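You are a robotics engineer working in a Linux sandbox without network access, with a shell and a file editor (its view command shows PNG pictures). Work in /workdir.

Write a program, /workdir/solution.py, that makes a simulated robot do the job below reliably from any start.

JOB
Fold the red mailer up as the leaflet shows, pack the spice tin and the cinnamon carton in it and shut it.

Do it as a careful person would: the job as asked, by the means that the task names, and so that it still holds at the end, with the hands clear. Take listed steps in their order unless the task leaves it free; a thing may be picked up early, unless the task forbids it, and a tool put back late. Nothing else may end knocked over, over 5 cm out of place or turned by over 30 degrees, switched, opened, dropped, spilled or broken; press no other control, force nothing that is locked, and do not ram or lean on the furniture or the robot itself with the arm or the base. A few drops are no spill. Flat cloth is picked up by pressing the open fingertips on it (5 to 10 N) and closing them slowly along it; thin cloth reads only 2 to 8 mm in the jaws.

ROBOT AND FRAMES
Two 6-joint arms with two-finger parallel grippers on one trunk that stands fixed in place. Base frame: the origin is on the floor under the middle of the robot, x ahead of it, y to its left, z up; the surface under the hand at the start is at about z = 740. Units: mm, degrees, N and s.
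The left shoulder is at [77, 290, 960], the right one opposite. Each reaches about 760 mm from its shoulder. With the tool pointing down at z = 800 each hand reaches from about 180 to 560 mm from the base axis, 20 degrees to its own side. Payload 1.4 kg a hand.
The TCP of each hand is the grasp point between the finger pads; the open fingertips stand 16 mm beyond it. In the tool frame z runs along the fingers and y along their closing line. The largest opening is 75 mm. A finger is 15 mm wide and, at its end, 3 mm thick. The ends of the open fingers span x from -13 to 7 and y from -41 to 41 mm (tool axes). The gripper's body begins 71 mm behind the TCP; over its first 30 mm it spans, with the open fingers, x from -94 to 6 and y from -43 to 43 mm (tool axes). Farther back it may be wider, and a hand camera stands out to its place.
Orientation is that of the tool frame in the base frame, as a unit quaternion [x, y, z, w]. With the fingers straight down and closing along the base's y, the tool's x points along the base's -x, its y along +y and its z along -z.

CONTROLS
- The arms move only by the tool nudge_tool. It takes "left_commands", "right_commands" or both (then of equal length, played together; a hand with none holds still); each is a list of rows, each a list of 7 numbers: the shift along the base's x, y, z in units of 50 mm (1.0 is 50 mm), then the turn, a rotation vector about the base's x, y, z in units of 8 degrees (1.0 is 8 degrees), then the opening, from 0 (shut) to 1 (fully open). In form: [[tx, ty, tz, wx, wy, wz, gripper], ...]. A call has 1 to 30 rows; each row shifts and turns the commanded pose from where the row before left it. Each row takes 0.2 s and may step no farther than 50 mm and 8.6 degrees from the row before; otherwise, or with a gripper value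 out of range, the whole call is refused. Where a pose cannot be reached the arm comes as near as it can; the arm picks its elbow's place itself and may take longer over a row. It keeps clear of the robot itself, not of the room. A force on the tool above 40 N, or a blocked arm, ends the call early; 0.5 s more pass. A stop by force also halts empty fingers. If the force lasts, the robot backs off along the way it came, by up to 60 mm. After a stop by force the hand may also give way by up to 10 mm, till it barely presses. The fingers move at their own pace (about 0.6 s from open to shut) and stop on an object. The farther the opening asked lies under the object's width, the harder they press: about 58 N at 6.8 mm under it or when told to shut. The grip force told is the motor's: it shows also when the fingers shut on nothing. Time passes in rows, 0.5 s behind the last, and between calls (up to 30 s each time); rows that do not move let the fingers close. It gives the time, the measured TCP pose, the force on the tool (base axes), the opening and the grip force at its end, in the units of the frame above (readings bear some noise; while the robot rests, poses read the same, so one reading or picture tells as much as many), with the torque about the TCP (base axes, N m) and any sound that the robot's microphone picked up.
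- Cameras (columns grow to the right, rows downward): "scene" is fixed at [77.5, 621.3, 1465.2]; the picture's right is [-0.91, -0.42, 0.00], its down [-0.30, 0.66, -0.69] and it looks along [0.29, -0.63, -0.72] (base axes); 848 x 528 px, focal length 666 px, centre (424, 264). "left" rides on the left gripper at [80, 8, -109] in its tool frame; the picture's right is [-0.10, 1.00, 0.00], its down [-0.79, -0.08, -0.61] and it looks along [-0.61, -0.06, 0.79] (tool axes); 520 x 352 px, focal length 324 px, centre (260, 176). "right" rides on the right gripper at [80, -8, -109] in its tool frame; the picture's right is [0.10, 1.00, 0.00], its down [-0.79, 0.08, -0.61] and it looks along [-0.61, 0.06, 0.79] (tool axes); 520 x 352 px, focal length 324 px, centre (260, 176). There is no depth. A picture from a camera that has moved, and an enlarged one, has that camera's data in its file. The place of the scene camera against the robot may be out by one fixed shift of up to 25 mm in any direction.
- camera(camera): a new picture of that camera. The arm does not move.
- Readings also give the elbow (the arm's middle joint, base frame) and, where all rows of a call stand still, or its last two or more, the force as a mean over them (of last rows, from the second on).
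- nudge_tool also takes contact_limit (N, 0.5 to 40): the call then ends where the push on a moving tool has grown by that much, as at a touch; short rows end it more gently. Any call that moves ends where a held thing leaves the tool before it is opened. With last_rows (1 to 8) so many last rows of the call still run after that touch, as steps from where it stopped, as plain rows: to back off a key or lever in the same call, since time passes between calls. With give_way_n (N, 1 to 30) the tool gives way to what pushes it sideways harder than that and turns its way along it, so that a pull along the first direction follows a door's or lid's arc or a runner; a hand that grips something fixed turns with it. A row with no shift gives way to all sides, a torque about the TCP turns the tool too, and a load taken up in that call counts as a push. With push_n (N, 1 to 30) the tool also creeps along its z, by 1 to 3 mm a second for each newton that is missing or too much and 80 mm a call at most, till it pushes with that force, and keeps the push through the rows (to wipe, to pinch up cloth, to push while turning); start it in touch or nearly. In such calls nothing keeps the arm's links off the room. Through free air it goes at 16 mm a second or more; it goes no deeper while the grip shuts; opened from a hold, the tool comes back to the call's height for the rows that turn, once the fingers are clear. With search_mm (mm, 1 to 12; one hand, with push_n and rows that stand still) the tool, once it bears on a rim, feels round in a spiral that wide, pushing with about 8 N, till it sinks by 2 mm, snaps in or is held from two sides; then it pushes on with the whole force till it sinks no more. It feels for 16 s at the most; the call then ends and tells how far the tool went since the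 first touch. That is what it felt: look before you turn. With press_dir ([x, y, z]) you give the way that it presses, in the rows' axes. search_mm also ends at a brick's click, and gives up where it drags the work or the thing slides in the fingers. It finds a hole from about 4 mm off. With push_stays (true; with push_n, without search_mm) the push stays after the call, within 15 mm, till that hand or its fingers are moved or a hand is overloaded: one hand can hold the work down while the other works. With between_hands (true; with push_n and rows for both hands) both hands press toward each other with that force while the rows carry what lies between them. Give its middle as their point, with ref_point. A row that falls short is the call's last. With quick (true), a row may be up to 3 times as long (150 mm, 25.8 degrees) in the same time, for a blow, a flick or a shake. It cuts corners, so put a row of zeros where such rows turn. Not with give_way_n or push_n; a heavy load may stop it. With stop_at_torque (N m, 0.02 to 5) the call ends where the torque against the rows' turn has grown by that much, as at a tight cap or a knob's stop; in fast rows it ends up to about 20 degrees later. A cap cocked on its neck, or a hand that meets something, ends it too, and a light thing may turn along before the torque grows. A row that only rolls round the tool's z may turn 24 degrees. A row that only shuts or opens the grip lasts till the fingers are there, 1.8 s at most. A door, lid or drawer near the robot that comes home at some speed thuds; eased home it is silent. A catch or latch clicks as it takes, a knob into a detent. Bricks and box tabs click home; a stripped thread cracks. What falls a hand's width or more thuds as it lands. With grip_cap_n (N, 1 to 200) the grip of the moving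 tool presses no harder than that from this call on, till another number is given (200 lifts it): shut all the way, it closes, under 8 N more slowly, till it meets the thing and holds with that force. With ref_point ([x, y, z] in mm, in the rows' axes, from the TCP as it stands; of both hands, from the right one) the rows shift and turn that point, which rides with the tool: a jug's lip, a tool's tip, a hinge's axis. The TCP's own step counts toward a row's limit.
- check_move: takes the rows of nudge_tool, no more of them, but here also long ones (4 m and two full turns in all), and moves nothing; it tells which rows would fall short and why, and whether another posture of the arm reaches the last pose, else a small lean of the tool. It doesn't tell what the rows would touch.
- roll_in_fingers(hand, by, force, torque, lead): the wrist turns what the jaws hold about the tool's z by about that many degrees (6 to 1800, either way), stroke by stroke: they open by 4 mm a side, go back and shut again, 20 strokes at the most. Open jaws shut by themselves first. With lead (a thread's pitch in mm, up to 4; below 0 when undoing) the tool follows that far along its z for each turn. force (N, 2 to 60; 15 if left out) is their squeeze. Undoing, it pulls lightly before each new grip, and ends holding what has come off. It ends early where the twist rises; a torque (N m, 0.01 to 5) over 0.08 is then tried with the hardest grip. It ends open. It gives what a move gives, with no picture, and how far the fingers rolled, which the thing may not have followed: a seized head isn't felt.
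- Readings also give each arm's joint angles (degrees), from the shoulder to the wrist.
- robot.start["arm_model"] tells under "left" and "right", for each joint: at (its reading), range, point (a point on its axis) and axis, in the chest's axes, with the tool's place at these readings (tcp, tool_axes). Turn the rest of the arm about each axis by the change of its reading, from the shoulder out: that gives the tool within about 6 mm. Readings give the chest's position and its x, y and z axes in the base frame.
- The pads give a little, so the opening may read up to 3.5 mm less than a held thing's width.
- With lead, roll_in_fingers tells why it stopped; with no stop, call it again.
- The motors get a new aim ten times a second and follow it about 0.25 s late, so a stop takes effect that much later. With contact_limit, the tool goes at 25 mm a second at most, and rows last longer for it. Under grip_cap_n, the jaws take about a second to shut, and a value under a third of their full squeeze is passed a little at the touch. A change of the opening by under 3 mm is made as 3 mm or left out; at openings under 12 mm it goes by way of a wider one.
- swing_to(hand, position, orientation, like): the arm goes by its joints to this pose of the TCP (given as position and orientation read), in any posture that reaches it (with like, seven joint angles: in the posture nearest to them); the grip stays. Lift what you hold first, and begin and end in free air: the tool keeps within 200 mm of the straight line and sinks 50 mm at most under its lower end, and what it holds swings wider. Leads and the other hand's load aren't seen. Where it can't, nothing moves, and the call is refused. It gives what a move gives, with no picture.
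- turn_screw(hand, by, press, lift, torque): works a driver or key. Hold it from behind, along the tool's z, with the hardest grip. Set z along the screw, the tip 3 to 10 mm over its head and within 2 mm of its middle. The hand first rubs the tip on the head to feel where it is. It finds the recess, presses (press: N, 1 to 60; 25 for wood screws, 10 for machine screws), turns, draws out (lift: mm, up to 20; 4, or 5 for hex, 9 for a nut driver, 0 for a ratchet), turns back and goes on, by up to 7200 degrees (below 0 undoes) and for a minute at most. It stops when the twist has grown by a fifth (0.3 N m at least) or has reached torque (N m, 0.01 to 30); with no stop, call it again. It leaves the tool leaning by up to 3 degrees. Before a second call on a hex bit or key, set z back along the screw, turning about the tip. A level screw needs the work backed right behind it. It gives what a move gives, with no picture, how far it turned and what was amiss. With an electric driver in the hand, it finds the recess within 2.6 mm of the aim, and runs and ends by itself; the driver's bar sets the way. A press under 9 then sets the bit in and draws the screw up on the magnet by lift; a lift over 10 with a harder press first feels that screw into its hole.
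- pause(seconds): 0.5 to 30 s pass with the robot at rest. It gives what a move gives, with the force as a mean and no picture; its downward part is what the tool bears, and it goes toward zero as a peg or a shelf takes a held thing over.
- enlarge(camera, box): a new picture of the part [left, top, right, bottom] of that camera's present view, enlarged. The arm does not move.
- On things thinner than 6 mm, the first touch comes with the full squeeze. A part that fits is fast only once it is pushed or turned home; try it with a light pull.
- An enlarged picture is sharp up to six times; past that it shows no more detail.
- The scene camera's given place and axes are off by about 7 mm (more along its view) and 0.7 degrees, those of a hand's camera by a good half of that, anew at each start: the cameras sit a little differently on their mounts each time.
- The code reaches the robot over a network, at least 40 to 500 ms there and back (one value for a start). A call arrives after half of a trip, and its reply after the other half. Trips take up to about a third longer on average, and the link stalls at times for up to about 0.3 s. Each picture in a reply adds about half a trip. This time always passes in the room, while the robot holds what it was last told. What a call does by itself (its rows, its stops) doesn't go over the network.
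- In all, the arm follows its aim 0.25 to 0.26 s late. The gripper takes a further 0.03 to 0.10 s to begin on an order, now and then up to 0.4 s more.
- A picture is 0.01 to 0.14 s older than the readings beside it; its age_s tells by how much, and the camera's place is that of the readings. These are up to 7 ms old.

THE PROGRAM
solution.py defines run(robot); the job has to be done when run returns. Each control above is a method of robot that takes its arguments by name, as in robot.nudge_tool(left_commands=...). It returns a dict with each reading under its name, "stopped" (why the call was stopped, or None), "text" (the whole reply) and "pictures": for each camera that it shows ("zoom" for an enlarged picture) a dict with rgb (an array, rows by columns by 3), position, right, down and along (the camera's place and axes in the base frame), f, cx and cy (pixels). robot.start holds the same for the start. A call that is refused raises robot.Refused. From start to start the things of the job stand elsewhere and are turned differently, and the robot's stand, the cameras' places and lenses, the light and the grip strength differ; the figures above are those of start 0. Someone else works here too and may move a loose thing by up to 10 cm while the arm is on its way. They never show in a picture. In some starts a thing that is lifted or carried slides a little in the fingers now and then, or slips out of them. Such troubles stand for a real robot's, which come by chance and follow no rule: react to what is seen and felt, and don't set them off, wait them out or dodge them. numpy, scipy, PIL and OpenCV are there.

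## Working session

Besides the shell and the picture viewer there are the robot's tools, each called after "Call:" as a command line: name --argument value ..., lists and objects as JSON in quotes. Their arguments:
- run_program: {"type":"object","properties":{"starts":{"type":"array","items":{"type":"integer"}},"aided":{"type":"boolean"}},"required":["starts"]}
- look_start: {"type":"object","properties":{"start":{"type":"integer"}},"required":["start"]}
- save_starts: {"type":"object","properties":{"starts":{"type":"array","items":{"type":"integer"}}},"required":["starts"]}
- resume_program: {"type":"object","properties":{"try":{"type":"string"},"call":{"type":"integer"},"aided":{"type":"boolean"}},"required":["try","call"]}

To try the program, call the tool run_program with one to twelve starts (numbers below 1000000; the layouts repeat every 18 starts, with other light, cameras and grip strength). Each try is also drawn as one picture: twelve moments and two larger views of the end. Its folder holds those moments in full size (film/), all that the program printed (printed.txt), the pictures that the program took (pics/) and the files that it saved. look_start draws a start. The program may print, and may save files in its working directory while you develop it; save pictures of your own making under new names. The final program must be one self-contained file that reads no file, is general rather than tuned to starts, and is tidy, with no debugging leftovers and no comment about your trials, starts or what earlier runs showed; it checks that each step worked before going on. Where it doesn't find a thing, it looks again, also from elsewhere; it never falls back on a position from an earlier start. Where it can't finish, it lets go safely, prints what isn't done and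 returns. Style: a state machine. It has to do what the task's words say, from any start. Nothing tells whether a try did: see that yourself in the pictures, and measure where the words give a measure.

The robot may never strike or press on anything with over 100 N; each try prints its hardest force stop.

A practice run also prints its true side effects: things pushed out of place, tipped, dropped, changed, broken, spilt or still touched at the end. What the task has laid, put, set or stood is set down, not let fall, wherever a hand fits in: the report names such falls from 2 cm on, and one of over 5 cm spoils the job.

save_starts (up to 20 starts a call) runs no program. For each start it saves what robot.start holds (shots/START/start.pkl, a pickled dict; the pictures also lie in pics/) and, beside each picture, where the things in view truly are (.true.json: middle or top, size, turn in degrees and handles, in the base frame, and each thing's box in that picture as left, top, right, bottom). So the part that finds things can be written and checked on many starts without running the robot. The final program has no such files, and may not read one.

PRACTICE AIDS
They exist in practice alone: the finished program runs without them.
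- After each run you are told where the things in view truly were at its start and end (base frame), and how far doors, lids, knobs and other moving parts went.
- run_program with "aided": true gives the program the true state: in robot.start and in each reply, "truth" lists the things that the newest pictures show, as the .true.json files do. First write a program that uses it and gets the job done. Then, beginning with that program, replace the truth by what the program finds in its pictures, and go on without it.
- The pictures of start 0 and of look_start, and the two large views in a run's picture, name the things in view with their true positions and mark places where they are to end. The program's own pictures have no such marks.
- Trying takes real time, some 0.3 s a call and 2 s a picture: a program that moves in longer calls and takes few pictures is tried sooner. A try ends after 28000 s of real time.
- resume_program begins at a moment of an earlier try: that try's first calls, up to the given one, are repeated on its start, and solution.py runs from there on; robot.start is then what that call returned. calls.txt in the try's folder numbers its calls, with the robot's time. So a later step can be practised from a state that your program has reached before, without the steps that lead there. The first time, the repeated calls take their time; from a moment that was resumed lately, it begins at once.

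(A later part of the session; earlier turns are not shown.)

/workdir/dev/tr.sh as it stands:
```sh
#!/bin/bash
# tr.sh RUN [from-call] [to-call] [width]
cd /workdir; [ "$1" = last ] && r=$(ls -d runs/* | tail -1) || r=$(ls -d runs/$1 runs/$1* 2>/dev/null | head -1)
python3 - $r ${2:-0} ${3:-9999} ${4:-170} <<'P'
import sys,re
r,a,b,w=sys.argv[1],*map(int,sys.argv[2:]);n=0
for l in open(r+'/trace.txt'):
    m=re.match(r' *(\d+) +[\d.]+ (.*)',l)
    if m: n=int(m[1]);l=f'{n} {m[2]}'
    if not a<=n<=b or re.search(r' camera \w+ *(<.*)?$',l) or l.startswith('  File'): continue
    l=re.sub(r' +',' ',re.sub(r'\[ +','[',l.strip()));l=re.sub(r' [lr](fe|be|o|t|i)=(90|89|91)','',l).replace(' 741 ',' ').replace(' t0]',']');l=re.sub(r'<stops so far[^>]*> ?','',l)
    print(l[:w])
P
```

Call:
run_program --starts '[16,10,2,13,4,8,1,3]' --aided true

```text
start 16: the program ran to its end; ended at 140 s after 63 calls; force stops 1, the hardest at 40 N; side effects: none; picture: runs/073_start16/film.png
truly, at the start (base frame, mm): red mailer middle [279.0, 127.0, 741.0], turned -56.0 degrees; spice tin middle [430.0, 529.0, 750.0], turned -48.0 degrees; red mailer inside top [282.0, 129.0, 743.0], turned -56.0 degrees; cinnamon carton middle [241.0, -218.0, 750.0], turned -167.0 degrees; red mailer left lid wing middle [368.0, 320.0, 741.0], turned to 0.0 degrees (shut 90.0, open 0.0); red mailer left back ear middle [286.0, 277.0, 741.0], turned to 0.0 degrees (shut 90.0, open 0.0); red mailer left inner wall middle [166.0, 294.0, 741.0], turned to 0.0 degrees (shut 90.0, open 0.0); red mailer left wall top middle [186.0, 265.0, 741.0], turned to 0.0 degrees (shut 90.0, open 0.0); red mailer left outer wall middle [206.0, 235.0, 741.0], turned to -0.0 degrees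 (shut 90.0, open 0.0); red mailer lid middle [430.0, 228.0, 741.0], turned to -0.0 degrees (shut 90.0, open 0.0); red mailer back wall middle [355.0, 178.0, 741.0], turned to -0.0 degrees (shut 90.0, open 0.0); red mailer tuck flap middle [501.0, 276.0, 741.0], turned to -0.0 degrees (shut 90.0, open 0.0); red mailer left front ear middle [137.0, 177.0, 741.0], turned to -0.0 degrees (shut 90.0, open 0.0); red mailer right lid wing middle [492.0, 136.0, 741.0], turned to 0.0 degrees (shut 90.0, open 0.0); red mailer front wall middle [203.0, 76.0, 741.0], turned to 0.0 degrees (shut 90.0, open 0.0); red mailer right back ear middle [422.0, 76.0, 741.0], turned to 0.0 degrees (shut 90.0, open 0.0)
truly, at the end (base frame, mm): red mailer middle [287.0, 125.0, 741.0], turned -60.0 degrees; spice tin middle [430.0, 529.0, 750.0], turned -48.0 degrees; red mailer inside top [290.0, 128.0, 743.0], turned -60.0 degrees; cinnamon carton middle [260.0, -279.0, 750.0], turned 133.0 degrees; red mailer left back ear middle [303.0, 276.0, 742.0], turned to 0.0 degrees (shut 90.0, open 0.0); red mailer left lid wing middle [388.0, 313.0, 742.0], turned to 0.0 degrees (shut 90.0, open 0.0); red mailer back wall middle [366.0, 172.0, 741.0], turned to -0.0 degrees (shut 90.0, open 0.0); red mailer lid middle [443.0, 217.0, 742.0], turned to 0.0 degrees (shut 90.0, open 0.0); red mailer left outer wall middle [221.0, 239.0, 742.0], turned to 0.0 degrees (shut 90.0, open 0.0); red mailer left wall top middle [203.0, 270.0, 742.0], turned to -0.0 degrees (shut 90.0, open 0.0); red mailer tuck flap middle [518.0, 260.0, 742.0], turned to -0.0 degrees (shut 90.0, open 0.0); red mailer left inner wall middle [185.0, 300.0, 742.0], turned to -0.0 degrees (shut 90.0, open 0.0); red mailer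 right lid wing middle [500.0, 121.0, 742.0], turned to 0.0 degrees (shut 90.0, open 0.0); red mailer right back ear middle [426.0, 66.0, 742.0], turned to 0.0 degrees (shut 90.0, open 0.0); red mailer left front ear middle [148.0, 185.0, 742.0], turned to 0.0 degrees (shut 90.0, open 0.0); red mailer right inner wall middle [388.0, -49.0, 742.0], turned to -0.0 degrees (shut 90.0, open 0.0)
truly, parts that move: red mailer left lid wing turns from 90 (shut) to 0 (open) degrees: 0 at the start, 0 to 0 on the way, 0 at the end; red mailer left back ear turns from 90 (shut) to 0 (open) degrees: 0 at the start, 0 to 0 on the way, 0 at the end; red mailer left inner wall turns from 90 (shut) to 0 (open) degrees: 0 at the start, 0 to 0 on the way, -0 at the end; red mailer left wall top turns from 90 (shut) to 0 (open) degrees: 0 at the start, 0 to 0 on the way, -0 at the end; red mailer left outer wall turns from 90 (shut) to 0 (open) degrees: -0 at the start, -0 to -0 on the way, 0 at the end; red mailer lid turns from 90 (shut) to 0 (open) degrees: -0 at the start, -0 to -0 on the way, 0 at the end; red mailer back wall turns from 90 (shut) to 0 (open) degrees: -0 at the start, -0 to -0 on the way, -0 at the end; red mailer tuck flap turns from 90 (shut) to 0 (open) degrees: -0 at the start, -0 to -0 on the way, -0 at the end
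@49 Could not lay the blank within reach: a move ended early: stopped in row 9 (left hand): the force on the tool passed its limit at 40 N (the readings a
again {'clear_way': 2, 'lay_blank': 4}

start 10: the program ran to its end; ended at 125 s after 65 calls; force stops 0; side effects: none; picture: runs/073_start10/film.png
truly, at the start (base frame, mm): red mailer middle [279.0, -103.0, 741.0], turned -58.0 degrees; spice tin middle [295.0, 206.0, 750.0], turned -59.0 degrees; red mailer inside top [282.0, -101.0, 743.0], turned -58.0 degrees; cinnamon carton middle [358.0, -394.0, 750.0], turned 128.0 degrees; red mailer left back ear middle [290.0, 48.0, 741.0], turned to 0.0 degrees (shut 90.0, open 0.0); red mailer right front ear middle [267.0, -253.0, 741.0], turned to -0.0 degrees (shut 90.0, open 0.0); red mailer right outer wall middle [348.0, -213.0, 741.0], turned to -0.0 degrees (shut 90.0, open 0.0); red mailer right wall top middle [368.0, -244.0, 741.0], turned to 0.0 degrees (shut 90.0, open 0.0); red mailer left outer wall middle [209.0, 8.0, 741.0], turned to -0.0 degrees (shut 90.0, open 0.0); red mailer left wall top middle [189.0, 38.0, 741.0], turned to 0.0 degrees (shut 90.0, open 0.0); red mailer right inner wall middle [386.0, -274.0, 741.0], turned to 0.0 degrees (shut 90.0, open 0.0); red mailer left inner wall middle [171.0, 68.0, 741.0], turned to 0.0 degrees (shut 90.0, open 0.0); red mailer left lid wing middle [373.0, 88.0, 741.0], turned to 0.0 degrees (shut 90.0, open 0.0); red mailer back wall middle [356.0, -54.0, 741.0], turned to -0.0 degrees (shut 90.0, open 0.0); red mailer right back ear middle [420.0, -157.0, 741.0], turned to 0.0 degrees (shut 90.0, open 0.0); red mailer front wall middle [201.0, -151.0, 741.0],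 turned to 0.0 degrees (shut 90.0, open 0.0)
truly, at the end (base frame, mm): red mailer middle [290.0, -98.0, 741.0], turned -73.0 degrees; spice tin middle [311.0, 337.0, 750.0], turned 1.0 degrees; red mailer inside top [294.0, -97.0, 743.0], turned -73.0 degrees; cinnamon carton middle [428.0, -395.0, 750.0], turned -172.0 degrees; red mailer back wall middle [378.0, -71.0, 741.0], turned to 0.0 degrees (shut 90.0, open 0.0); red mailer right outer wall middle [328.0, -223.0, 742.0], turned to 0.1 degrees (shut 90.0, open 0.0); red mailer right back ear middle [411.0, -188.0, 742.0], turned to 0.0 degrees (shut 90.0, open 0.0); red mailer left back ear middle [341.0, 44.0, 742.0], turned to 0.0 degrees (shut 90.0, open 0.0); red mailer left inner wall middle [232.0, 96.0, 742.0], turned to -0.0 degrees (shut 90.0, open 0.0); red mailer right wall top middle [338.0, -258.0, 742.0], turned to 0.0 degrees (shut 90.0, open 0.0); red mailer front wall middle [203.0, -124.0, 742.0], turned to 0.1 degrees (shut 90.0, open 0.0); red mailer left wall top middle [242.0, 62.0, 742.0], turned to -0.0 degrees (shut 90.0, open 0.0); red mailer left lid wing middle [432.0, 61.0, 742.0], turned to 0.0 degrees (shut 90.0, open 0.0); red mailer right front ear middle [239.0, -240.0, 742.0], turned to 0.0 degrees (shut 90.0, open 0.0); red mailer left outer wall middle [252.0, 27.0, 742.0], turned to 0.0 degrees (shut 90.0, open 0.0); red mailer right inner wall middle [348.0, -291.0, 742.0], turned to -0.0 degrees (shut 90.0, open 0.0)
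truly, parts that move: red mailer left back ear turns from 90 (shut) to 0 (open) degrees: 0 at the start, 0 to 0.1 on the way, 0 at the end; red mailer right front ear turns from 90 (shut) to 0 (open) degrees: -0 at the start, -0 to -0 on the way, 0 at the end; red mailer right outer wall turns from 90 (shut) to 0 (open) degrees: -0 at the start, -0 to 0.1 on the way, 0.1 at the end; red mailer right wall top turns from 90 (shut) to 0 (open) degrees: 0 at the start, 0 to 0 on the way, 0 at the end; red mailer left outer wall turns from 90 (shut) to 0 (open) degrees: -0 at the start, -0 to -0 on the way, 0 at the end; red mailer left wall top turns from 90 (shut) to 0 (open) degrees: 0 at the start, 0 to 0 on the way, -0 at the end; red mailer right inner wall turns from 90 (shut) to 0 (open) degrees: 0 at the start, 0 to 0 on the way, -0 at the end; red mailer left inner wall turns from 90 (shut) to 0 (open) degrees: 0 at the start, 0 to 0 on the way, -0 at the end
again {'lay_blank': 4}

start 2: the program ran to its end; ended at 160 s after 114 calls; force stops 1, the hardest at 40 N; side effects: none; picture: runs/073_start2/film.png
truly, at the start (base frame, mm): red mailer middle [276.0, 40.0, 741.0], turned -69.0 degrees; spice tin middle [394.0, 360.0, 750.0], turned -165.0 degrees; red mailer inside top [280.0, 42.0, 743.0], turned -69.0 degrees; cinnamon carton middle [405.0, -292.0, 750.0], turned 107.0 degrees; red mailer left back ear middle [317.0, 186.0, 741.0], turned to 0.0 degrees (shut 90.0, open 0.0); red mailer left lid wing middle [406.0, 209.0, 741.0], turned to 0.0 degrees (shut 90.0, open 0.0); red mailer back wall middle [362.0, 73.0, 741.0], turned to -0.0 degrees (shut 90.0, open 0.0); red mailer left outer wall middle [229.0, 162.0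, 741.0], turned to -0.0 degrees (shut 90.0, open 0.0); red mailer lid middle [446.0, 105.0, 741.0], turned to -0.0 degrees (shut 90.0, open 0.0); red mailer left wall top middle [216.0, 196.0, 741.0], turned to 0.0 degrees (shut 90.0, open 0.0); red mailer left inner wall middle [204.0, 229.0, 741.0], turned to 0.0 degrees (shut 90.0, open 0.0); red mailer right front ear middle [235.0, -105.0, 741.0], turned to -0.0 degrees (shut 90.0, open 0.0); red mailer right outer wall middle [323.0, -82.0, 741.0], turned to -0.0 degrees (shut 90.0, open 0.0); red mailer right wall top middle [336.0, -116.0, 741.0], turned to 0.0 degrees (shut 90.0, open 0.0); red mailer right inner wall middle [349.0, -148.0, 741.0], turned to 0.0 degrees (shut 90.0, open 0.0); red mailer tuck flap middle [526.0, 136.0, 741.0], turned to -0.0 degrees (shut 90.0, open 0.0)
truly, at the end (base frame, mm): red mailer middle [291.0, 38.0, 742.0], turned -70.0 degrees; spice tin middle [394.0, 360.0, 750.0], turned -165.0 degrees; red mailer inside top [295.0, 40.0, 743.0], turned -70.0 degrees; cinnamon carton middle [396.0, -352.0, 750.0], turned 137.0 degrees; red mailer right wall top middle [348.0, -119.0, 742.0], turned to -0.0 degrees (shut 90.0, open 0.0); red mailer right inner wall middle [360.0, -152.0, 742.0], turned to -0.0 degrees (shut 90.0, open 0.0); red mailer right outer wall middle [336.0, -85.0, 742.0], turned to 0.0 degrees (shut 90.0, open 0.0); red mailer left back ear middle [335.0, 183.0, 742.0], turned to 0.1 degrees (shut 90.0, open 0.0); red mailer back wall middle [378.0, 69.0, 742.0], turned to 0.0 degrees (shut 90.0, open 0.0); red mailer right front ear middle [248.0, -106.0, 742.0], turned to 0.2 degrees (shut 90.0, open 0.0); red mailer left lid wing middle [425.0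, 205.0, 742.0], turned to 0.0 degrees (shut 90.0, open 0.0); red mailer left outer wall middle [247.0, 162.0, 742.0], turned to 0.1 degrees (shut 90.0, open 0.0); red mailer right back ear middle [417.0, -45.0, 742.0], turned to 0.2 degrees (shut 90.0, open 0.0); red mailer lid middle [462.0, 100.0, 742.0], turned to -0.0 degrees (shut 90.0, open 0.0); red mailer left wall top middle [235.0, 195.0, 742.0], turned to -0.1 degrees (shut 90.0, open 0.0); red mailer left inner wall middle [223.0, 228.0, 742.0], turned to -0.1 degrees (shut 90.0, open 0.0)
truly, parts that move: red mailer left back ear turns from 90 (shut) to 0 (open) degrees: 0 at the start, 0 to 0.1 on the way, 0.1 at the end; red mailer left lid wing turns from 90 (shut) to 0 (open) degrees: 0 at the start, 0 to 0 on the way, 0 at the end; red mailer back wall turns from 90 (shut) to 0 (open) degrees: -0 at the start, -0 to -0 on the way, 0 at the end; red mailer left outer wall turns from 90 (shut) to 0 (open) degrees: -0 at the start, -0 to 0.3 on the way, 0.1 at the end; red mailer lid turns from 90 (shut) to 0 (open) degrees: -0 at the start, -0 to -0 on the way, -0 at the end; red mailer left wall top turns from 90 (shut) to 0 (open) degrees: 0 at the start, -0.1 to 0 on the way, -0.1 at the end; red mailer left inner wall turns from 90 (shut) to 0 (open) degrees: 0 at the start, -0.1 to 0 on the way, -0.1 at the end; red mailer right front ear turns from 90 (shut) to 0 (open) degrees: -0 at the start, -0 to 0.2 on the way, 0.2 at the end
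@84 Could not lay the blank within reach: a move ended early: stopped in row 14 (left hand): the force on the tool passed its limit at 40 N (the readings 
again {'clear_way': 2, 'lay_blank': 4}

start 13: the program ran to its end; ended at 74 s after 45 calls; force stops 0; side effects: none; picture: runs/073_start13/film.png
truly, at the start (base frame, mm): red mailer middle [464.0, 43.0, 741.0], turned -102.0 degrees; spice tin middle [569.0, 368.0, 750.0], turned 35.0 degrees; red mailer inside top [468.0, 42.0, 743.0], turned -102.0 degrees; cinnamon carton middle [623.0, -241.0, 750.0], turned -68.0 degrees; red mailer right inner wall middle [423.0, -155.0, 741.0], turned to 0.0 degrees (shut 90.0, open 0.0); red mailer left inner wall middle [506.0, 241.0, 741.0], turned to 0.0 degrees (shut 90.0, open 0.0); red mailer right wall top middle [430.0, -120.0, 741.0], turned to 0.0 degrees (shut 90.0, open 0.0); red mailer left front ear middle [401.0, 180.0, 741.0], turned to -0.0 degrees (shut 90.0, open 0.0)
truly, at the end (base frame, mm): red mailer middle [371.0, 69.0, 741.0], turned -96.0 degrees; spice tin middle [569.0, 368.0, 750.0], turned 35.0 degrees; red mailer inside top [375.0, 68.0, 743.0], turned -96.0 degrees; cinnamon carton middle [623.0, -241.0, 750.0], turned -68.0 degrees; red mailer right inner wall middle [349.0, -132.0, 742.0], turned to 0.0 degrees (shut 90.0, open 0.0); red mailer right wall top middle [353.0, -97.0, 742.0], turned to -0.0 degrees (shut 90.0, open 0.0); red mailer right outer wall middle [357.0, -62.0, 742.0], turned to 0.0 degrees (shut 90.0, open 0.0); red mailer left front ear middle [294.0, 199.0, 742.0], turned to 0.0 degrees (shut 90.0, open 0.0); red mailer left outer wall middle [385.0, 199.0, 742.0],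 turned to 0.1 degrees (shut 90.0, open 0.0); red mailer front wall middle [280.0, 79.0, 742.0], turned to 0.1 degrees (shut 90.0, open 0.0); red mailer right front ear middle [268.0, -42.0, 742.0], turned to 0.3 degrees (shut 90.0, open 0.0); red mailer right back ear middle [447.0, -62.0, 742.0], turned to 0.3 degrees (shut 90.0, open 0.0); red mailer left wall top middle [389.0, 234.0, 742.0], turned to -0.0 degrees (shut 90.0, open 0.0); red mailer left inner wall middle [393.0, 270.0, 742.0], turned to 0.0 degrees (shut 90.0, open 0.0); red mailer left back ear middle [474.0, 179.0, 742.0], turned to 0.3 degrees (shut 90.0, open 0.0); red mailer back wall middle [462.0, 59.0, 741.0], turned to -0.0 degrees (shut 90.0, open 0.0)
truly, parts that move: red mailer right inner wall turns from 90 (shut) to 0 (open) degrees: 0 at the start, 0 to 0 on the way, 0 at the end; red mailer left inner wall turns from 90 (shut) to 0 (open) degrees: 0 at the start, 0 to 0 on the way, 0 at the end; red mailer right wall top turns from 90 (shut) to 0 (open) degrees: 0 at the start, 0 to 0 on the way, -0 at the end; red mailer left front ear turns from 90 (shut) to 0 (open) degrees: -0 at the start, -0 to -0 on the way, 0 at the end; red mailer front wall turns from 90 (shut) to 0 (open) degrees: 0 at the start, 0 to 0.1 on the way, 0.1 at the end; red mailer right front ear turns from 90 (shut) to 0 (open) degrees: -0 at the start, -0 to 0.3 on the way, 0.3 at the end; red mailer right outer wall turns from 90 (shut) to 0 (open) degrees: -0 at the start, -0 to -0 on the way, 0 at the end; red mailer left outer wall turns from 90 (shut) to 0 (open) degrees: -0 at the start, -0 to 0.1 on the way, 0.1 at the end
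again {'lay_blank': 4}

start 4: the program ran to its end; ended at 775 s after 366 calls; force stops 0; side effects: none; picture: runs/073_start4/film.png
truly, at the start (base frame, mm): red mailer middle [432.0, 31.0, 741.0], turned -79.0 degrees; spice tin middle [591.0, 270.0, 750.0], turned 146.0 degrees; red mailer inside top [436.0, 32.0, 743.0], turned -79.0 degrees; cinnamon carton middle [561.0, -371.0, 750.0], turned 145.0 degrees; red mailer left inner wall middle [394.0, 229.0, 741.0], turned to 0.0 degrees (shut 90.0, open 0.0); red mailer left wall top middle [401.0, 195.0, 741.0], turned to 0.0 degrees (shut 90.0, open 0.0); red mailer left outer wall middle [407.0, 159.0, 741.0], turned to -0.0 degrees (shut 90.0, open 0.0); red mailer right inner wall middle [471.0, -168.0, 741.0], turned to 0.0 degrees (shut 90.0, open 0.0); red mailer left front ear middle [321.0, 133.0, 741.0], turned to -0.0 degrees (shut 90.0, open 0.0)
truly, at the end (base frame, mm): red mailer right wall top middle [393.0, -100.0, 807.0], turned to 82.9 degrees (shut 90.0, open 0.0); red mailer left wall top middle [390.0, 90.0, 807.0], turned to 81.8 degrees (shut 90.0, open 0.0); red mailer right lid wing middle [391.0, -90.0, 790.0], turned to 94.5 degrees (shut 90.0, open 0.0); red mailer left lid wing middle [389.0, 79.0, 790.0], turned to 95.9 degrees (shut 90.0, open 0.0); red mailer right outer wall middle [393.0, -104.0, 774.0], turned to 89.6 degrees (shut 90.0, open 0.0); red mailer left outer wall middle [390.0, 93.0, 774.0], turned to 89.6 degrees (shut 90.0, open 0.0); red mailer right inner wall middle [393.0, -97.0, 775.0], turned to 96.4 degrees (shut 90.0, open 0.0); red mailer left inner wall middle [390.0, 86.0, 775.0], turned to 97.5 degrees (shut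 90.0, open 0.0); red mailer lid middle [394.0, -5.0, 814.0], turned to 82.9 degrees (shut 90.0, open 0.0); red mailer tuck flap middle [336.0, -6.0, 793.0], turned to 95.5 degrees (shut 90.0, open 0.0); red mailer back wall middle [450.0, -4.0, 774.0], turned to 89.4 degrees (shut 90.0, open 0.0); red mailer front wall middle [332.0, -6.0, 774.0], turned to 89.5 degrees (shut 90.0, open 0.0)
truly, parts that move: red mailer left inner wall turns from 90 (shut) to 0 (open) degrees: 0 at the start, 0 to 111.5 on the way, 97.5 at the end; red mailer left wall top turns from 90 (shut) to 0 (open) degrees: 0 at the start, 0 to 97.1 on the way, 81.8 at the end; red mailer left outer wall turns from 90 (shut) to 0 (open) degrees: -0 at the start, -1 to 90.5 on the way, 89.6 at the end; red mailer right inner wall turns from 90 (shut) to 0 (open) degrees: 0 at the start, 0 to 107.2 on the way, 96.4 at the end; red mailer left front ear turns from 90 (shut) to 0 (open) degrees: -0 at the start, -0 to 159.6 on the way, 89.5 at the end; red mailer right front ear turns from 90 (shut) to 0 (open) degrees: -0 at the start, -4.8 to 159.3 on the way, 89.5 at the end; red mailer right wall top turns from 90 (shut) to 0 (open) degrees: 0 at the start, -0.6 to 98.2 on the way, 82.9 at the end; red mailer right outer wall turns from 90 (shut) to 0 (open) degrees: -0 at the start, -0.3 to 90.4 on the way, 89.6 at the end
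again {'lay_blank': 2, 'pack_tin': 4, 'press_lid': 4}

start 8: the program ran to its end; ended at 416 s after 183 calls; force stops 0; side effects: none; picture: runs/073_start8/film.png
truly, at the start (base frame, mm): red mailer middle [352.0, -23.0, 741.0], turned -55.0 degrees; spice tin middle [304.0, 250.0, 750.0], turned -39.0 degrees; red mailer inside top [355.0, -21.0, 743.0], turned -55.0 degrees; cinnamon carton middle [360.0, -345.0, 750.0], turned -44.0 degrees; red mailer right front ear middle [348.0, -174.0, 741.0], turned to -0.0 degrees (shut 90.0, open 0.0); red mailer front wall middle [277.0, -75.0, 741.0], turned to 0.0 degrees (shut 90.0, open 0.0); red mailer right outer wall middle [427.0, -130.0, 741.0], turned to -0.0 degrees (shut 90.0, open 0.0); red mailer right wall top middle [448.0, -159.0, 741.0], turned to 0.0 degrees (shut 90.0, open 0.0); red mailer left outer wall middle [277.0, 84.0, 741.0], turned to -0.0 degrees (shut 90.0, open 0.0); red mailer left wall top middle [256.0, 114.0, 741.0], turned to 0.0 degrees (shut 90.0, open 0.0); red mailer left inner wall middle [236.0, 143.0, 741.0], turned to 0.0 degrees (shut 90.0, open 0.0); red mailer left front ear middle [209.0, 25.0, 741.0], turned to -0.0 degrees (shut 90.0, open 0.0); red mailer right inner wall middle [468.0, -188.0, 741.0], turned to 0.0 degrees (shut 90.0, open 0.0); red mailer left back ear middle [356.0, 128.0, 741.0], turned to 0.0 degrees (shut 90.0, open 0.0); red mailer right back ear middle [496.0, -70.0, 741.0], turned to 0.0 degrees (shut 90.0, open 0.0); red mailer back wall middle [427.0, 30.0, 741.0], turned to -0.0 degrees (shut 90.0, open 0.0)
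truly, at the end (base frame, mm): red mailer middle [402.0, -4.0, 751.0], turned -88.0 degrees; spice tin middle [321.0, 333.0, 750.0], turned -9.0 degrees; red mailer inside top [406.0, -4.0, 752.0], turned -88.0 degrees; cinnamon carton middle [360.0, -345.0, 750.0], turned -44.0 degrees; red mailer right front ear middle [360.0, -99.0, 799.0], turned to 92.7 degrees (shut 90.0, open 0.0); red mailer left inner wall middle [395.0, 198.0, 751.0], turned to 0.1 degrees (shut 90.0, open 0.0); red mailer right inner wall middle [410.0, -206.0, 751.0], turned to 0.3 degrees (shut 90.0, open 0.0); red mailer left front ear middle [353.0, 86.0, 798.0], turned to 95.6 degrees (shut 90.0, open 0.0); red mailer left wall top middle [396.0, 163.0, 751.0], turned to 0.0 degrees (shut 90.0, open 0.0); red mailer right wall top middle [408.0, -171.0, 751.0], turned to -0.4 degrees (shut 90.0, open 0.0); red mailer right outer wall middle [407.0, -135.0, 751.0], turned to 0.0 degrees (shut 90.0, open 0.0); red mailer left outer wall middle [397.0, 127.0, 751.0], turned to 0.3 degrees (shut 90.0, open 0.0); red mailer left back ear middle [484.0, 107.0, 768.0], turned to 59.3 degrees (shut 90.0, open 0.0); red mailer right back ear middle [491.0, -100.0, 772.0], turned to 81.8 degrees (shut 90.0, open 0.0); red mailer front wall middle [332.0, -7.0, 790.0], turned to 59.0 degrees (shut 90.0, open 0.0); red mailer left lid wing middle [578.0, 113.0, 759.0], turned to 3.0 degrees (shut 90.0, open 0.0)
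truly, parts that move: red mailer right front ear turns from 90 (shut) to 0 (open) degrees: -0 at the start, -4.2 to 160.3 on the way, 92.7 at the end; red mailer front wall turns from 90 (shut) to 0 (open) degrees: 0 at the start, 0 to 103.1 on the way, 59 at the end; red mailer right outer wall turns from 90 (shut) to 0 (open) degrees: -0 at the start, -0.4 to 0.6 on the way, 0 at the end; red mailer right wall top turns from 90 (shut) to 0 (open) degrees: 0 at the start, -0.9 to 0 on the way, -0.4 at the end; red mailer left outer wall turns from 90 (shut) to 0 (open) degrees: -0 at the start, -0 to 0.7 on the way, 0.3 at the end; red mailer left wall top turns from 90 (shut) to 0 (open) degrees: 0 at the start, 0 to 0.2 on the way, 0 at the end; red mailer left inner wall turns from 90 (shut) to 0 (open) degrees: 0 at the start, 0 to 0.2 on the way, 0.1 at the end; red mailer left front ear turns from 90 (shut) to 0 (open) degrees: -0 at the start, -0 to 160.6 on the way, 95.6 at the end
@165 Could not fold the left ears in: the mailer is not where it should be
@183 Stopped: the mailer is nowhere to be seen. Not done: fold the left ears in, lock the left wall, lock the right wall, pack the spice tin, pack the cinnamon carton, leave a gap for the tuck flap, fold the 
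again {'lay_blank': 2, 'left_ears': 3}

start 1: the program ran to its end; ended at 397 s after 188 calls; force stops 0; side effects: parcel front is still touched; picture: runs/073_start1/film.png
truly, at the start (base frame, mm): red mailer middle [302.0, -53.0, 741.0], turned -106.0 degrees; spice tin middle [483.0, 158.0, 750.0], turned -15.0 degrees; red mailer inside top [306.0, -55.0, 743.0], turned -106.0 degrees; cinnamon carton middle [423.0, -343.0, 750.0], turned -88.0 degrees; red mailer right inner wall middle [246.0, -248.0, 741.0], turned to 0.0 degrees (shut 90.0, open 0.0); red mailer left inner wall middle [358.0, 141.0, 741.0], turned to 0.0 degrees (shut 90.0, open 0.0); red mailer right wall top middle [256.0, -214.0, 741.0], turned to 0.0 degrees (shut 90.0, open 0.0); red mailer left wall top middle [349.0, 107.0, 741.0], turned to 0.0 degrees (shut 90.0, open 0.0); red mailer left front ear middle [249.0, 88.0, 741.0], turned to -0.0 degrees (shut 90.0, open 0.0); red mailer right outer wall middle [266.0, -179.0, 741.0], turned to -0.0 degrees (shut 90.0, open 0.0); red mailer right back ear middle [355.0, -195.0, 741.0], turned to 0.0 degrees (shut 90.0, open 0.0); red mailer left outer wall middle [339.0, 72.0, 741.0], turned to -0.0 degrees (shut 90.0, open 0.0); red mailer right lid wing middle [446.0, -211.0, 741.0], turned to 0.0 degrees (shut 90.0, open 0.0)
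truly, at the end (base frame, mm): red mailer middle [389.0, 3.0, 741.0], turned -91.0 degrees; spice tin middle [520.0, 313.0, 750.0], turned -19.0 degrees; red mailer inside top [393.0, 3.0, 743.0], turned -91.0 degrees; cinnamon carton middle [416.0, -386.0, 750.0], turned -87.0 degrees; red mailer front wall middle [327.0, 4.0, 774.0], turned to 84.7 degrees (shut 90.0, open 0.0); red mailer left outer wall middle [391.0, 134.0, 742.0], turned to 0.3 degrees (shut 90.0, open 0.0); red mailer left wall top middle [392.0, 170.0, 742.0], turned to 0.7 degrees (shut 90.0, open 0.0); red mailer right front ear middle [352.0, -88.0, 775.0], turned to 96.8 degrees (shut 90.0, open 0.0); red mailer left inner wall middle [393.0, 205.0, 743.0], turned to 0.3 degrees (shut 90.0, open 0.0); red mailer back wall middle [478.0, 2.0, 754.0], turned to 22.9 degrees (shut 90.0, open 0.0); red mailer left back ear middle [479.0, 123.0, 753.0], turned to -1.8 degrees (shut 90.0, open 0.0); red mailer right inner wall middle [386.0, -199.0, 742.0], turned to -0.0 degrees (shut 90.0, open 0.0); red mailer right wall top middle [386.0, -164.0, 742.0], turned to 0.0 degrees (shut 90.0, open 0.0); red mailer right outer wall middle [387.0, -128.0, 742.0], turned to 0.4 degrees (shut 90.0, open 0.0); red mailer right back ear middle [466.0, -103.0, 776.0], turned to 67.9 degrees (shut 90.0, open 0.0); red mailer right lid wing middle [559.0, -111.0, 791.0], turned to 3.3 degrees (shut 90.0, open 0.0)
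truly, parts that move: red mailer right inner wall turns from 90 (shut) to 0 (open) degrees: 0 at the start, 0 to 0 on the way, -0 at the end; red mailer left inner wall turns from 90 (shut) to 0 (open) degrees: 0 at the start, 0 to 0.7 on the way, 0.3 at the end; red mailer right wall top turns from 90 (shut) to 0 (open) degrees: 0 at the start, 0 to 0 on the way, 0 at the end; red mailer left wall top turns from 90 (shut) to 0 (open) degrees: 0 at the start, -0.6 to 0.7 on the way, 0.7 at the end; red mailer left front ear turns from 90 (shut) to 0 (open) degrees: -0 at the start, -0 to 1.2 on the way, 1.1 at the end; red mailer right outer wall turns from 90 (shut) to 0 (open) degrees: -0 at the start, -0 to 0.4 on the way, 0.4 at the end; red mailer right back ear turns from 90 (shut) to 0 (open) degrees: 0 at the start, -25.6 to 119.4 on the way, 67.9 at the end; red mailer left outer wall turns from 90 (shut) to 0 (open) degrees: -0 at the start, -0.1 to 0.4 on the way, 0.3 at the end
@35 Could not clear the way to the bench: the spice tin is not in the jaws
@168 Could not fold the right ears in: the mailer is not where it should be
again {'clear_way': 2, 'right_ears': 4}

start 3: the program ran to its end; ended at 379 s after 167 calls; force stops 0; side effects: none; picture: runs/073_start3/film.png
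truly, at the start (base frame, mm): red mailer middle [373.0, 64.0, 741.0], turned -92.0 degrees; spice tin middle [556.0, 281.0, 750.0], turned -125.0 degrees; red mailer inside top [377.0, 64.0, 743.0], turned -92.0 degrees; cinnamon carton middle [507.0, -249.0, 750.0], turned 164.0 degrees; red mailer left wall top middle [381.0, 231.0, 741.0], turned to 0.0 degrees (shut 90.0, open 0.0); red mailer left outer wall middle [379.0, 195.0, 741.0], turned to -0.0 degrees (shut 90.0, open 0.0); red mailer left inner wall middle [382.0, 266.0, 741.0], turned to 0.0 degrees (shut 90.0, open 0.0); red mailer left front ear middle [289.0, 189.0, 741.0], turned to -0.0 degrees (shut 90.0, open 0.0); red mailer left back ear middle [469.0, 181.0, 741.0], turned to 0.0 degrees (shut 90.0, open 0.0); red mailer right front ear middle [278.0, -53.0, 741.0], turned to -0.0 degrees (shut 90.0, open 0.0); red mailer front wall middle [282.0, 68.0, 741.0], turned to 0.0 degrees (shut 90.0, open 0.0); red mailer right wall top middle [366.0, -103.0, 741.0], turned to 0.0 degrees (shut 90.0, open 0.0); red mailer right outer wall middle [368.0, -67.0, 741.0], turned to -0.0 degrees (shut 90.0, open 0.0); red mailer right inner wall middle [365.0, -138.0, 741.0], turned to 0.0 degrees (shut 90.0, open 0.0); red mailer back wall middle [465.0, 60.0, 741.0], turned to -0.0 degrees (shut 90.0, open 0.0); red mailer left lid wing middle [560.0, 167.0, 741.0], turned to 0.0 degrees (shut 90.0, open 0.0)
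truly, at the end (base frame, mm): red mailer middle [374.0, -22.0, 772.0], turned -84.0 degrees; spice tin middle [554.0, 280.0, 750.0], turned -124.0 degrees; red mailer inside top [378.0, -21.0, 771.0], turned -84.0 degrees; cinnamon carton middle [500.0, -332.0, 750.0], turned 165.0 degrees; red mailer right front ear middle [358.0, -118.0, 834.0], turned to 90.8 degrees (shut 90.0, open 0.0); red mailer right inner wall middle [394.0, -223.0, 772.0], turned to 0.3 degrees (shut 90.0, open 0.0); red mailer left inner wall middle [354.0, 180.0, 773.0], turned to 0.1 degrees (shut 90.0, open 0.0); red mailer right wall top middle [391.0, -188.0, 772.0], turned to -0.4 degrees (shut 90.0, open 0.0); red mailer left front ear middle [339.0, 68.0, 834.0], turned to 95.2 degrees (shut 90.0, open 0.0); red mailer left wall top middle [357.0, 144.0, 773.0], turned to 0.1 degrees (shut 90.0, open 0.0); red mailer right outer wall middle [387.0, -152.0, 772.0], turned to 0.0 degrees (shut 90.0, open 0.0); red mailer left outer wall middle [361.0, 109.0, 772.0], turned to 0.4 degrees (shut 90.0, open 0.0); red mailer front wall middle [323.0, -27.0, 835.0], turned to 57.6 degrees (shut 90.0, open 0.0); red mailer right back ear middle [465.0, -110.0, 768.0], turned to 84.8 degrees (shut 90.0, open 0.0); red mailer left back ear middle [445.0, 91.0, 766.0], turned to 66.7 degrees (shut 90.0, open 0.0); red mailer left lid wing middle [536.0, 106.0, 742.0], turned to 1.1 degrees (shut 90.0, open 0.0)
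truly, parts that move: red mailer left wall top turns from 90 (shut) to 0 (open) degrees: 0 at the start, 0 to 0.2 on the way, 0.1 at the end; red mailer left outer wall turns from 90 (shut) to 0 (open) degrees: -0 at the start, -0.6 to 0.5 on the way, 0.4 at the end; red mailer left inner wall turns from 90 (shut) to 0 (open) degrees: 0 at the start, 0 to 0.2 on the way, 0.1 at the end; red mailer left front ear turns from 90 (shut) to 0 (open) degrees: -0 at the start, -0 to 164 on the way, 95.2 at the end; red mailer left back ear turns from 90 (shut) to 0 (open) degrees: 0 at the start, -31.1 to 116.9 on the way, 66.7 at the end; red mailer right front ear turns from 90 (shut) to 0 (open) degrees: -0 at the start, -0 to 156.6 on the way, 90.8 at the end; red mailer front wall turns from 90 (shut) to 0 (open) degrees: 0 at the start, 0 to 103.5 on the way, 57.6 at the end; red mailer right wall top turns from 90 (shut) to 0 (open) degrees: 0 at the start, -0.7 to 0 on the way, -0.4 at the end
@149 Could not fold the left ears in: the mailer is not where it should be
@167 Stopped: the mailer is nowhere to be seen. Not done: fold the left ears in, lock the left wall, lock the right wall, pack the spice tin, pack the cinnamon carton, leave a gap for the tuck flap, fold the 
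again {'lay_blank': 2}
```

```bash
cd /workdir; for s in 16 10 2 13; do echo == $s; dev/tr.sh 073_start$s 0 400 200 | grep -E "lay_blank|!!!" | head -14; done
```

```text
== 16
--- lay_blank @31
33 lay_blank l:[27 67 6] lag[2 -2 -1] F[0 -1 6] w0 r:[30 -67 3] lag[1 2 2] F[-2 -1 8] w0 [279 127 34]
34 lay_blank l:[32 64 5] lag[36 -27 0] F[-6 7 18] w0 r:[-3 -77 3] lag[-7 -1 2] F[6 2 3] w0 [280 125 33]
35 lay_blank l:[65 35 68] lag[2 3 -3] F[0 0 -2] w0 r:[-9 -78 65] lag[-1 0 0] F[0 -1 -3] w0 [282 124 742 33]
--- lay_blank @39
41 lay_blank l:[-8 66 6] lag[2 -2 -1] F[-1 4 12] w0 r:[-5 -66 4] lag[1 1 1] F[1 -1 5] w0 <left hand out of reach, approached as far as the arm can:row 10 (row 10: the arm would meet the robot's body; 
42 lay_blank l:[8 67 5] lag[27 -7 0] F[-7 1 9] w0 r:[-34 -57 3] lag[-10 4 1] F[4 0 3] w0 [285 125 31]
43 lay_blank l:[32 57 67] lag[1 4 -2] F[-3 0 -3] w0 r:[-42 -58 65] lag[-4 3 -1] F[0 0 -2] w0 [287 125 742 30]
--- lay_blank @47
49 lay_blank l:[-8 65 7] lag[0 0 0] F[0 0 0] w0 r:[-6 -67 5] lag[0 0 0] F[0 -1 0] w0 <stopped:stopped in row 9 (left hand): the force on the tool passed its limit at 40 > <stopped in row 9 (left hand)
!!! Could not lay the blank within reach: a move ended early: stopped in row 9 (left hand): the force on the tool passed its limit at 40 N (the readings are from after the stop); the commanded pose is
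--- lay_blank @63
== 10
--- lay_blank @41
43 lay_blank l:[-7 67 7] lag[0 -2 -2] F[0 -1 9] w0 r:[-5 -65 6] lag[1 0 -2] F[-1 1 8] w0 [279 -103 32]
44 lay_blank l:[25 59 6] lag[14 -3 -1] F[-4 3 8] w0 r:[-25 -62 6] lag[-15 5 -1] F[3 0 4] w0 [286 -102 26]
45 lay_blank l:[36 56 64] lag[2 1 0] F[0 0 -2] w0 r:[-40 -57 66] lag[0 0 -1] F[0 1 -3] w0 [286 -102 742 25]
--- lay_blank @49
51 lay_blank l:[-8 65 6] lag[2 -1 -1] F[-1 5 9] w0 r:[-6 -65 6] lag[1 0 -1] F[0 -1 7] w0 [286 -102 25]
52 lay_blank l:[14 66 6] lag[13 -1 -1] F[-5 4 8] w0 r:[-25 -58 6] lag[-16 4 -1] F[4 -3 4] w0 [288 -100 21]
53 lay_blank l:[25 64 64] lag[1 1 1] F[0 0 -4] w0 r:[-42 -54 65] lag[0 0 0] F[2 1 -2] w0 [288 -100 742 20]
--- lay_blank @57
59 lay_blank l:[-7 66 6] lag[2 -1 -1] F[0 0 10] w0 r:[-5 -64 6] lag[1 -1 -1] F[0 -2 6] w0 [288 -100 20]
60 lay_blank l:[8 67 5] lag[13 -1 -1] F[-5 2 7] w0 r:[-25 -59 6] lag[-15 3 -1] F[5 -2 4] w0 [290 -98 17]
61 lay_blank l:[19 65 64] lag[2 2 1] F[0 1 -3] w0 r:[-40 -56 65] lag[0 1 0] F[1 -1 -2] w0 [290 -98 17]
--- lay_blank @65
== 2
--- lay_blank @81
83 lay_blank l:[-7 66 7] lag[1 -2 -2] F[0 2 10] w0 r:[-3 -65 7] lag[-1 0 -2] F[0 -1 9] w0 [276 40 21]
84 lay_blank l:[-3 65 8] lag[0 0 0] F[0 1 1] w0 r:[1 -68 9] lag[0 0 0] F[1 1 0] w0 <stopped:stopped in row 14 (left hand): the force on the tool passed its limit at 40> <stopped in row 14 (left hand):
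!!! Could not lay the blank within reach: a move ended early: stopped in row 14 (left hand): the force on the tool passed its limit at 40 N (the readings are from after the stop); the commanded pose i
--- lay_blank @98
100 lay_blank l:[-3 67 6] lag[-2 -2 -2] F[1 3 15] w0 r:[-5 -66 7] lag[1 1 -2] F[-1 0 11] w0 [282 40 21]
101 lay_blank l:[12 65 5] lag[22 -9 0] F[-7 4 15] w0 r:[4 -76 6] lag[2 -3 -1] F[-4 2 9] w0 [289 38 20]
102 lay_blank l:[35 57 64] lag[-1 -1 1] F[0 1 -4] w0 r:[5 -80 61] lag[1 1 4] F[0 2 -3] w0 [290 38 20]
--- lay_blank @106
108 lay_blank l:[-3 65 6] lag[-3 -1 -2] F[1 2 11] w0 r:[-5 -68 6] lag[1 3 -2] F[-4 -1 10] w0 [290 38 20]
109 lay_blank l:[2 67 5] lag[23 -6 -1] F[-9 4 14] w0 r:[-8 -68 6] lag[-16 2 -1] F[5 -1 7] w0 [290 38 20]
110 lay_blank l:[26 61 63] lag[-1 0 2] F[0 -1 -3] w0 r:[-21 -69 62] lag[-4 3 2] F[0 -1 -3] w0 [291 38 742 20]
--- lay_blank @114
== 13
--- lay_blank @21
23 lay_blank l:[-10 66 -2] lag[5 -2 7] F[0 0 4] w0 r:[-6 -65 4] lag[0 0 0] F[3 2 6] w0 [464 43 -12]
24 lay_blank l:[-140 74 -1] lag[6 -2 6] F[4 2 2] w0 r:[-98 -52 6] lag[-10 -2 -1] F[4 0 5] w0 [396 70 -9]
25 lay_blank l:[-132 70 65] lag[-1 2 0] F[4 0 -2] w0 r:[-103 -56 65] lag[-4 2 0] F[1 0 -2] w0 [396 70 742 -9]
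--- lay_blank @29
31 lay_blank l:[-13 66 -1] lag[8 -2 6] F[1 1 3] w0 r:[-5 -66 5] lag[0 1 0] F[2 0 7] w0 [396 70 -9]
32 lay_blank l:[-63 59 -1] lag[4 -3 6] F[4 2 4] w0 r:[-30 -70 5] lag[-8 -3 -1] F[4 1 6] w0 [376 70 -7]
33 lay_blank l:[-58 55 65] lag[-1 0 0] F[0 0 -2] w0 r:[-38 -74 65] lag[0 1 0] F[0 0 -2] w0 [376 70 -7]
--- lay_blank @37
39 lay_blank l:[-11 66 -2] lag[6 -2 6] F[1 0 4] w0 r:[-6 -66 5] lag[1 1 -1] F[0 0 8] w0 [376 70 -7]
40 lay_blank l:[-41 62 -1] lag[3 -2 6] F[3 1 2] w0 r:[-12 -69 5] lag[-4 -7 -1] F[3 2 5] w0 [371 69 -6]
41 lay_blank l:[-36 61 62] lag[-1 0 2] F[4 0 -2] w0 r:[-18 -75 63] lag[1 -1 2] F[-1 -1 -3] w0 [371 69 -6]
--- lay_blank @45
```

```bash
cd /workdir; echo == 8; dev/tr.sh 073_start8 136 166 150; echo == 3;  dev/tr.sh 073_start3 139 150 150; echo == 1; dev/tr.sh 073_start1 28 36 150 | grep -v sight;  dev/tr.sh 073_start1 140 160 150
```

```text
== 8
136 hold_front r:[-61 -58 27] lag[1 0 -1] F[-2 -1 2] w2 [396 2 742 1]
137 hold_front r:[-63 -59 25] lag[2 1 1] F[-1 -1 22] w2 [396 2 742 1]
138 release_front l:[-63 56 105] lag[-2 -1 1] F[0 0 -3] w40 [396 2 1]
139 fold_ears l:[-37 71 30] lag[8 1 1] F[3 1 -2] w0 [396 2 1]
140 fold_ears l:[-43 65 30] lag[9 1 1] F[1 1 -5] w0 [396 2 1]
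141 pause [396 2 1]
142 fold_ears l:[-12 188 47] lag[2 -3 3] F[-1 -1 0] w0 [396 2 1]
143 fold_ears l:[44 65 36] lag[0 1 -5] F[-4 1 4] w0 [398 1 0] BW=22 LBE=110
144 pause [398 1 0]
145 fold_ears l:[9 188 50] lag[1 -3 0] F[0 0 0] w0 [398 1 0] BW=32 LBE=62
146 fold_ears l:[-1 218 159] lag[1 -3 1] F[-3 1 -1] w0 [398 1 0]
fit 0.62/62 [394.6 4.5 0.3] f=86 b=56 lfe=88 lbe=28 lw=3 rfe=88 rbe=83
--- left_ears @147
148 fold_ears l:[-35 75 29] lag[10 4 2] F[3 1 -3] w0 [399 1 0] LFE=133
149 fold_ears l:[-45 64 29] lag[11 2 2] F[2 1 -2] w0 [399 1 0] LFE=160
150 pause [399 1 0]
151 fold_ears l:[-12 188 49] lag[2 -3 1] F[-4 -2 2] w0 [399 2 0] LFE=96
152 fold_ears l:[52 64 38] lag[-8 2 -7] F[-3 1 4] w0 [399 1 0] BW=6 LBE=68
153 pause [399 1 0]
154 fold_ears l:[9 187 48] lag[1 -2 2] F[-2 -2 0] w0 [399 1 0] BW=14 LBE=62
155 fold_ears l:[-1 216 158] lag[1 -1 2] F[7 -1 0] w0 [399 1 0]
fit 0.59/61 [394.8 5.7 0.2] f=86 b=56 lfe=88 lbe=32 lw=3 rfe=88 rbe=83
fit 0.60/62 [393.9 5.6 0.1] f=86 b=56 lfe=88 lbe=28 lw=3 rfe=88 rbe=83
--- left_ears @156
157 fold_ears l:[-34 75 30] lag[10 3 1] F[3 1 -4] w0 [399 2 0] LFE=132
158 fold_ears l:[-44 64 30] lag[10 2 1] F[3 1 -2] w0 [399 2 0] LFE=160
159 pause [399 2 0]
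160 fold_ears l:[-11 189 49] lag[1 -4 1] F[1 0 -1] w0 [399 2 0] LFE=96
161 fold_ears l:[52 65 39] lag[-8 1 -8] F[-2 1 2] w0 [399 2 0]
162 pause [399 2 0]
163 fold_ears l:[9 185 47] lag[1 0 3] F[-1 -1 -1] w0 [399 2 0] LBE=59
164 fold_ears l:[-2 217 158] lag[2 -2 2] F[6 -2 1] w0 [399 2 0]
fit 0.57/61 [394.6 4.1 0.2] f=86 b=56 lfe=88 lbe=32 lw=3 rfe=88 rbe=84
fit 0.57/61 [394.4 4. 0.1] f=86 b=56 lfe=88 lbe=32 lw=3 rfe=88 rbe=84
!!! Could not fold the left ears in: the mailer is not where it should be
166 let_go l:[-5 219 155] lag[3 -2 2] F[1 0 -1] w14 [399 2 0]
== 3
139 hold_front r:[-62 -60 21] lag[1 2 5] F[-2 1 21] w2 [391 6 742 1]
140 release_front l:[-62 59 103] lag[-2 -2 2] F[0 1 -3] w40 [391 6 1]
141 fold_ears l:[-36 71 31] lag[6 2 0] F[2 1 -3] w0 [391 6 1] LFE=147
142 fold_ears l:[-43 65 29] lag[9 2 2] F[3 2 -3] w0 [391 6 1] LFE=164
143 pause [391 6 1]
144 fold_ears l:[-11 186 46] lag[1 -1 4] F[-1 -1 -2] w0 [391 6 1] LFE=95
145 fold_ears l:[46 64 35] lag[-2 3 -4] F[-3 2 2] w0 [391 6 1] BW=20 LBE=117
146 pause [391 6 1]
147 fold_ears l:[10 185 48] lag[0 0 2] F[-1 -2 0] w0 [391 6 1] BW=29 LBE=67
148 fold_ears l:[0 216 158] lag[0 -1 2] F[5 -1 0] w0 [391 6 1]
fit 0.55/73 [390.4 2.2 0.6] f=86 b=54 lfe=88 lbe=32 rfe=88 rbe=61
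fit 0.27/34 [400.7 15.8 3.5] f=86 b=50 lfe=88 lbe=44 rfe=88 rbe=70
!!! Could not fold the left ears in: the mailer is not where it should be
150 let_go l:[-2 217 156] lag[2 -1 2] F[-1 1 -1] w14 [391 6 1]
== 1
29 close_look l:[37 262 100] lag[4 2 1] F[-5 2 1] w75 [302 -53 -16]
31 close_look l:[33 254 98] lag[3 0 3] F[4 1 0] w75 [302 -53 -16]
33 take l:[111 255 12] lag[0 0 -1] F[-3 0 0] w75 [302 -53 -16] tin[531 74 750 -18 0]
34 take l:[113 255 11] lag[-2 0 0] F[-4 0 1] w0 [302 -53 -16]
35 take l:[110 255 30] lag[1 0 3] F[1 -1 -3] w0 [302 -53 -16]
!!! Could not clear the way to the bench: the spice tin is not in the jaws
36 let_go l:[110 255 30] lag[0 -1 0] F[-1 0 -1] w14 [302 -53 -16]
140 prise l:[-94 56 62] lag[2 0 2] F[3 -2 -1] w75 [409 -4 0]
fit 0.93/100 [401.5 3.7 1. ] f=10 b=76 lbe=-11 rbe=-5 rw=3
142 scoop_front l:[-13 59 72] lag[-9 -1 -6] F[-7 3 2] w75 r:[-19 -59 -1] lag[7 1 7] F[6 -4 25] w0 [414 -2 -3] FW=97 RFE=-3
143 scoop_front l:[-13 59 72] lag[-9 -1 -6] F[-7 1 3] w75 r:[-19 -59 -1] lag[7 1 7] F[6 -4 25] w0 [414 -2 -3]
144 scoop_front l:[-69 54 28] lag[1 4 -2] F[-3 1 0] w66 r:[-12 -57 4] lag[0 0 1] F[-4 -4 25] w0 [415 -2 -3] FW=52
145 scoop_front r:[-14 -55 94] lag[2 -2 1] F[4 1 -1] w0 [415 -2 -3]
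146 raise_front l:[-66 57 22] lag[-1 1 3] F[1 0 1] w2 [410 -4 742 0] FW=68
147 raise_front l:[-51 58 21] lag[-2 0 5] F[-2 1 2] w2 r:[1 -215 159] lag[-1 0 1] F[-3 1 -2] w0 [410 -5 742 -1] FW=102
148 pause [410 -5 742 -1]
149 raise_front l:[-63 60 21] lag[3 -2 5] F[2 -2 11] w2 [391 -6 742 -2] FW=84
fit 0.73/82 [386.6 -2.4 -0.3] f=86 b=76 lbe=-11 rbe=-5 rw=3
--- right_ears @150
151 fold_ears r:[-32 -75 31] lag[7 -3 0] F[1 -1 -1] w0 [391 -6 -2] RFE=133
152 fold_ears r:[-44 -64 30] lag[10 -3 1] F[2 0 -1] w0 [391 -6 -2] RFE=162
153 pause [391 -6 -2]
154 fold_ears r:[-7 -185 50] lag[-3 0 0] F[0 1 -1] w0 [391 -6 -2] RFE=94
155 fold_ears r:[45 -63 33] lag[-1 -3 -2] F[-5 -2 4] w0 [392 -5 -1] BW=21 RBE=119
156 pause [392 -5 -1]
157 fold_ears r:[10 -183 48] lag[0 -2 2] F[-2 3 1] w0 [392 -5 -1] BW=31 LBE=-3 RBE=68
158 fold_ears r:[0 -215 158] lag[0 0 2] F[5 2 0] w0 [392 -5 -1]
fit 0.62/79 [387.5 -0.1 -0.2] f=86 b=57 lbe=-11 rfe=88 rbe=38 rw=3
--- right_ears @159
160 fold_ears r:[-32 -74 31] lag[7 -4 0] F[3 -2 -4] w0 [392 -5 -1] RFE=137
```

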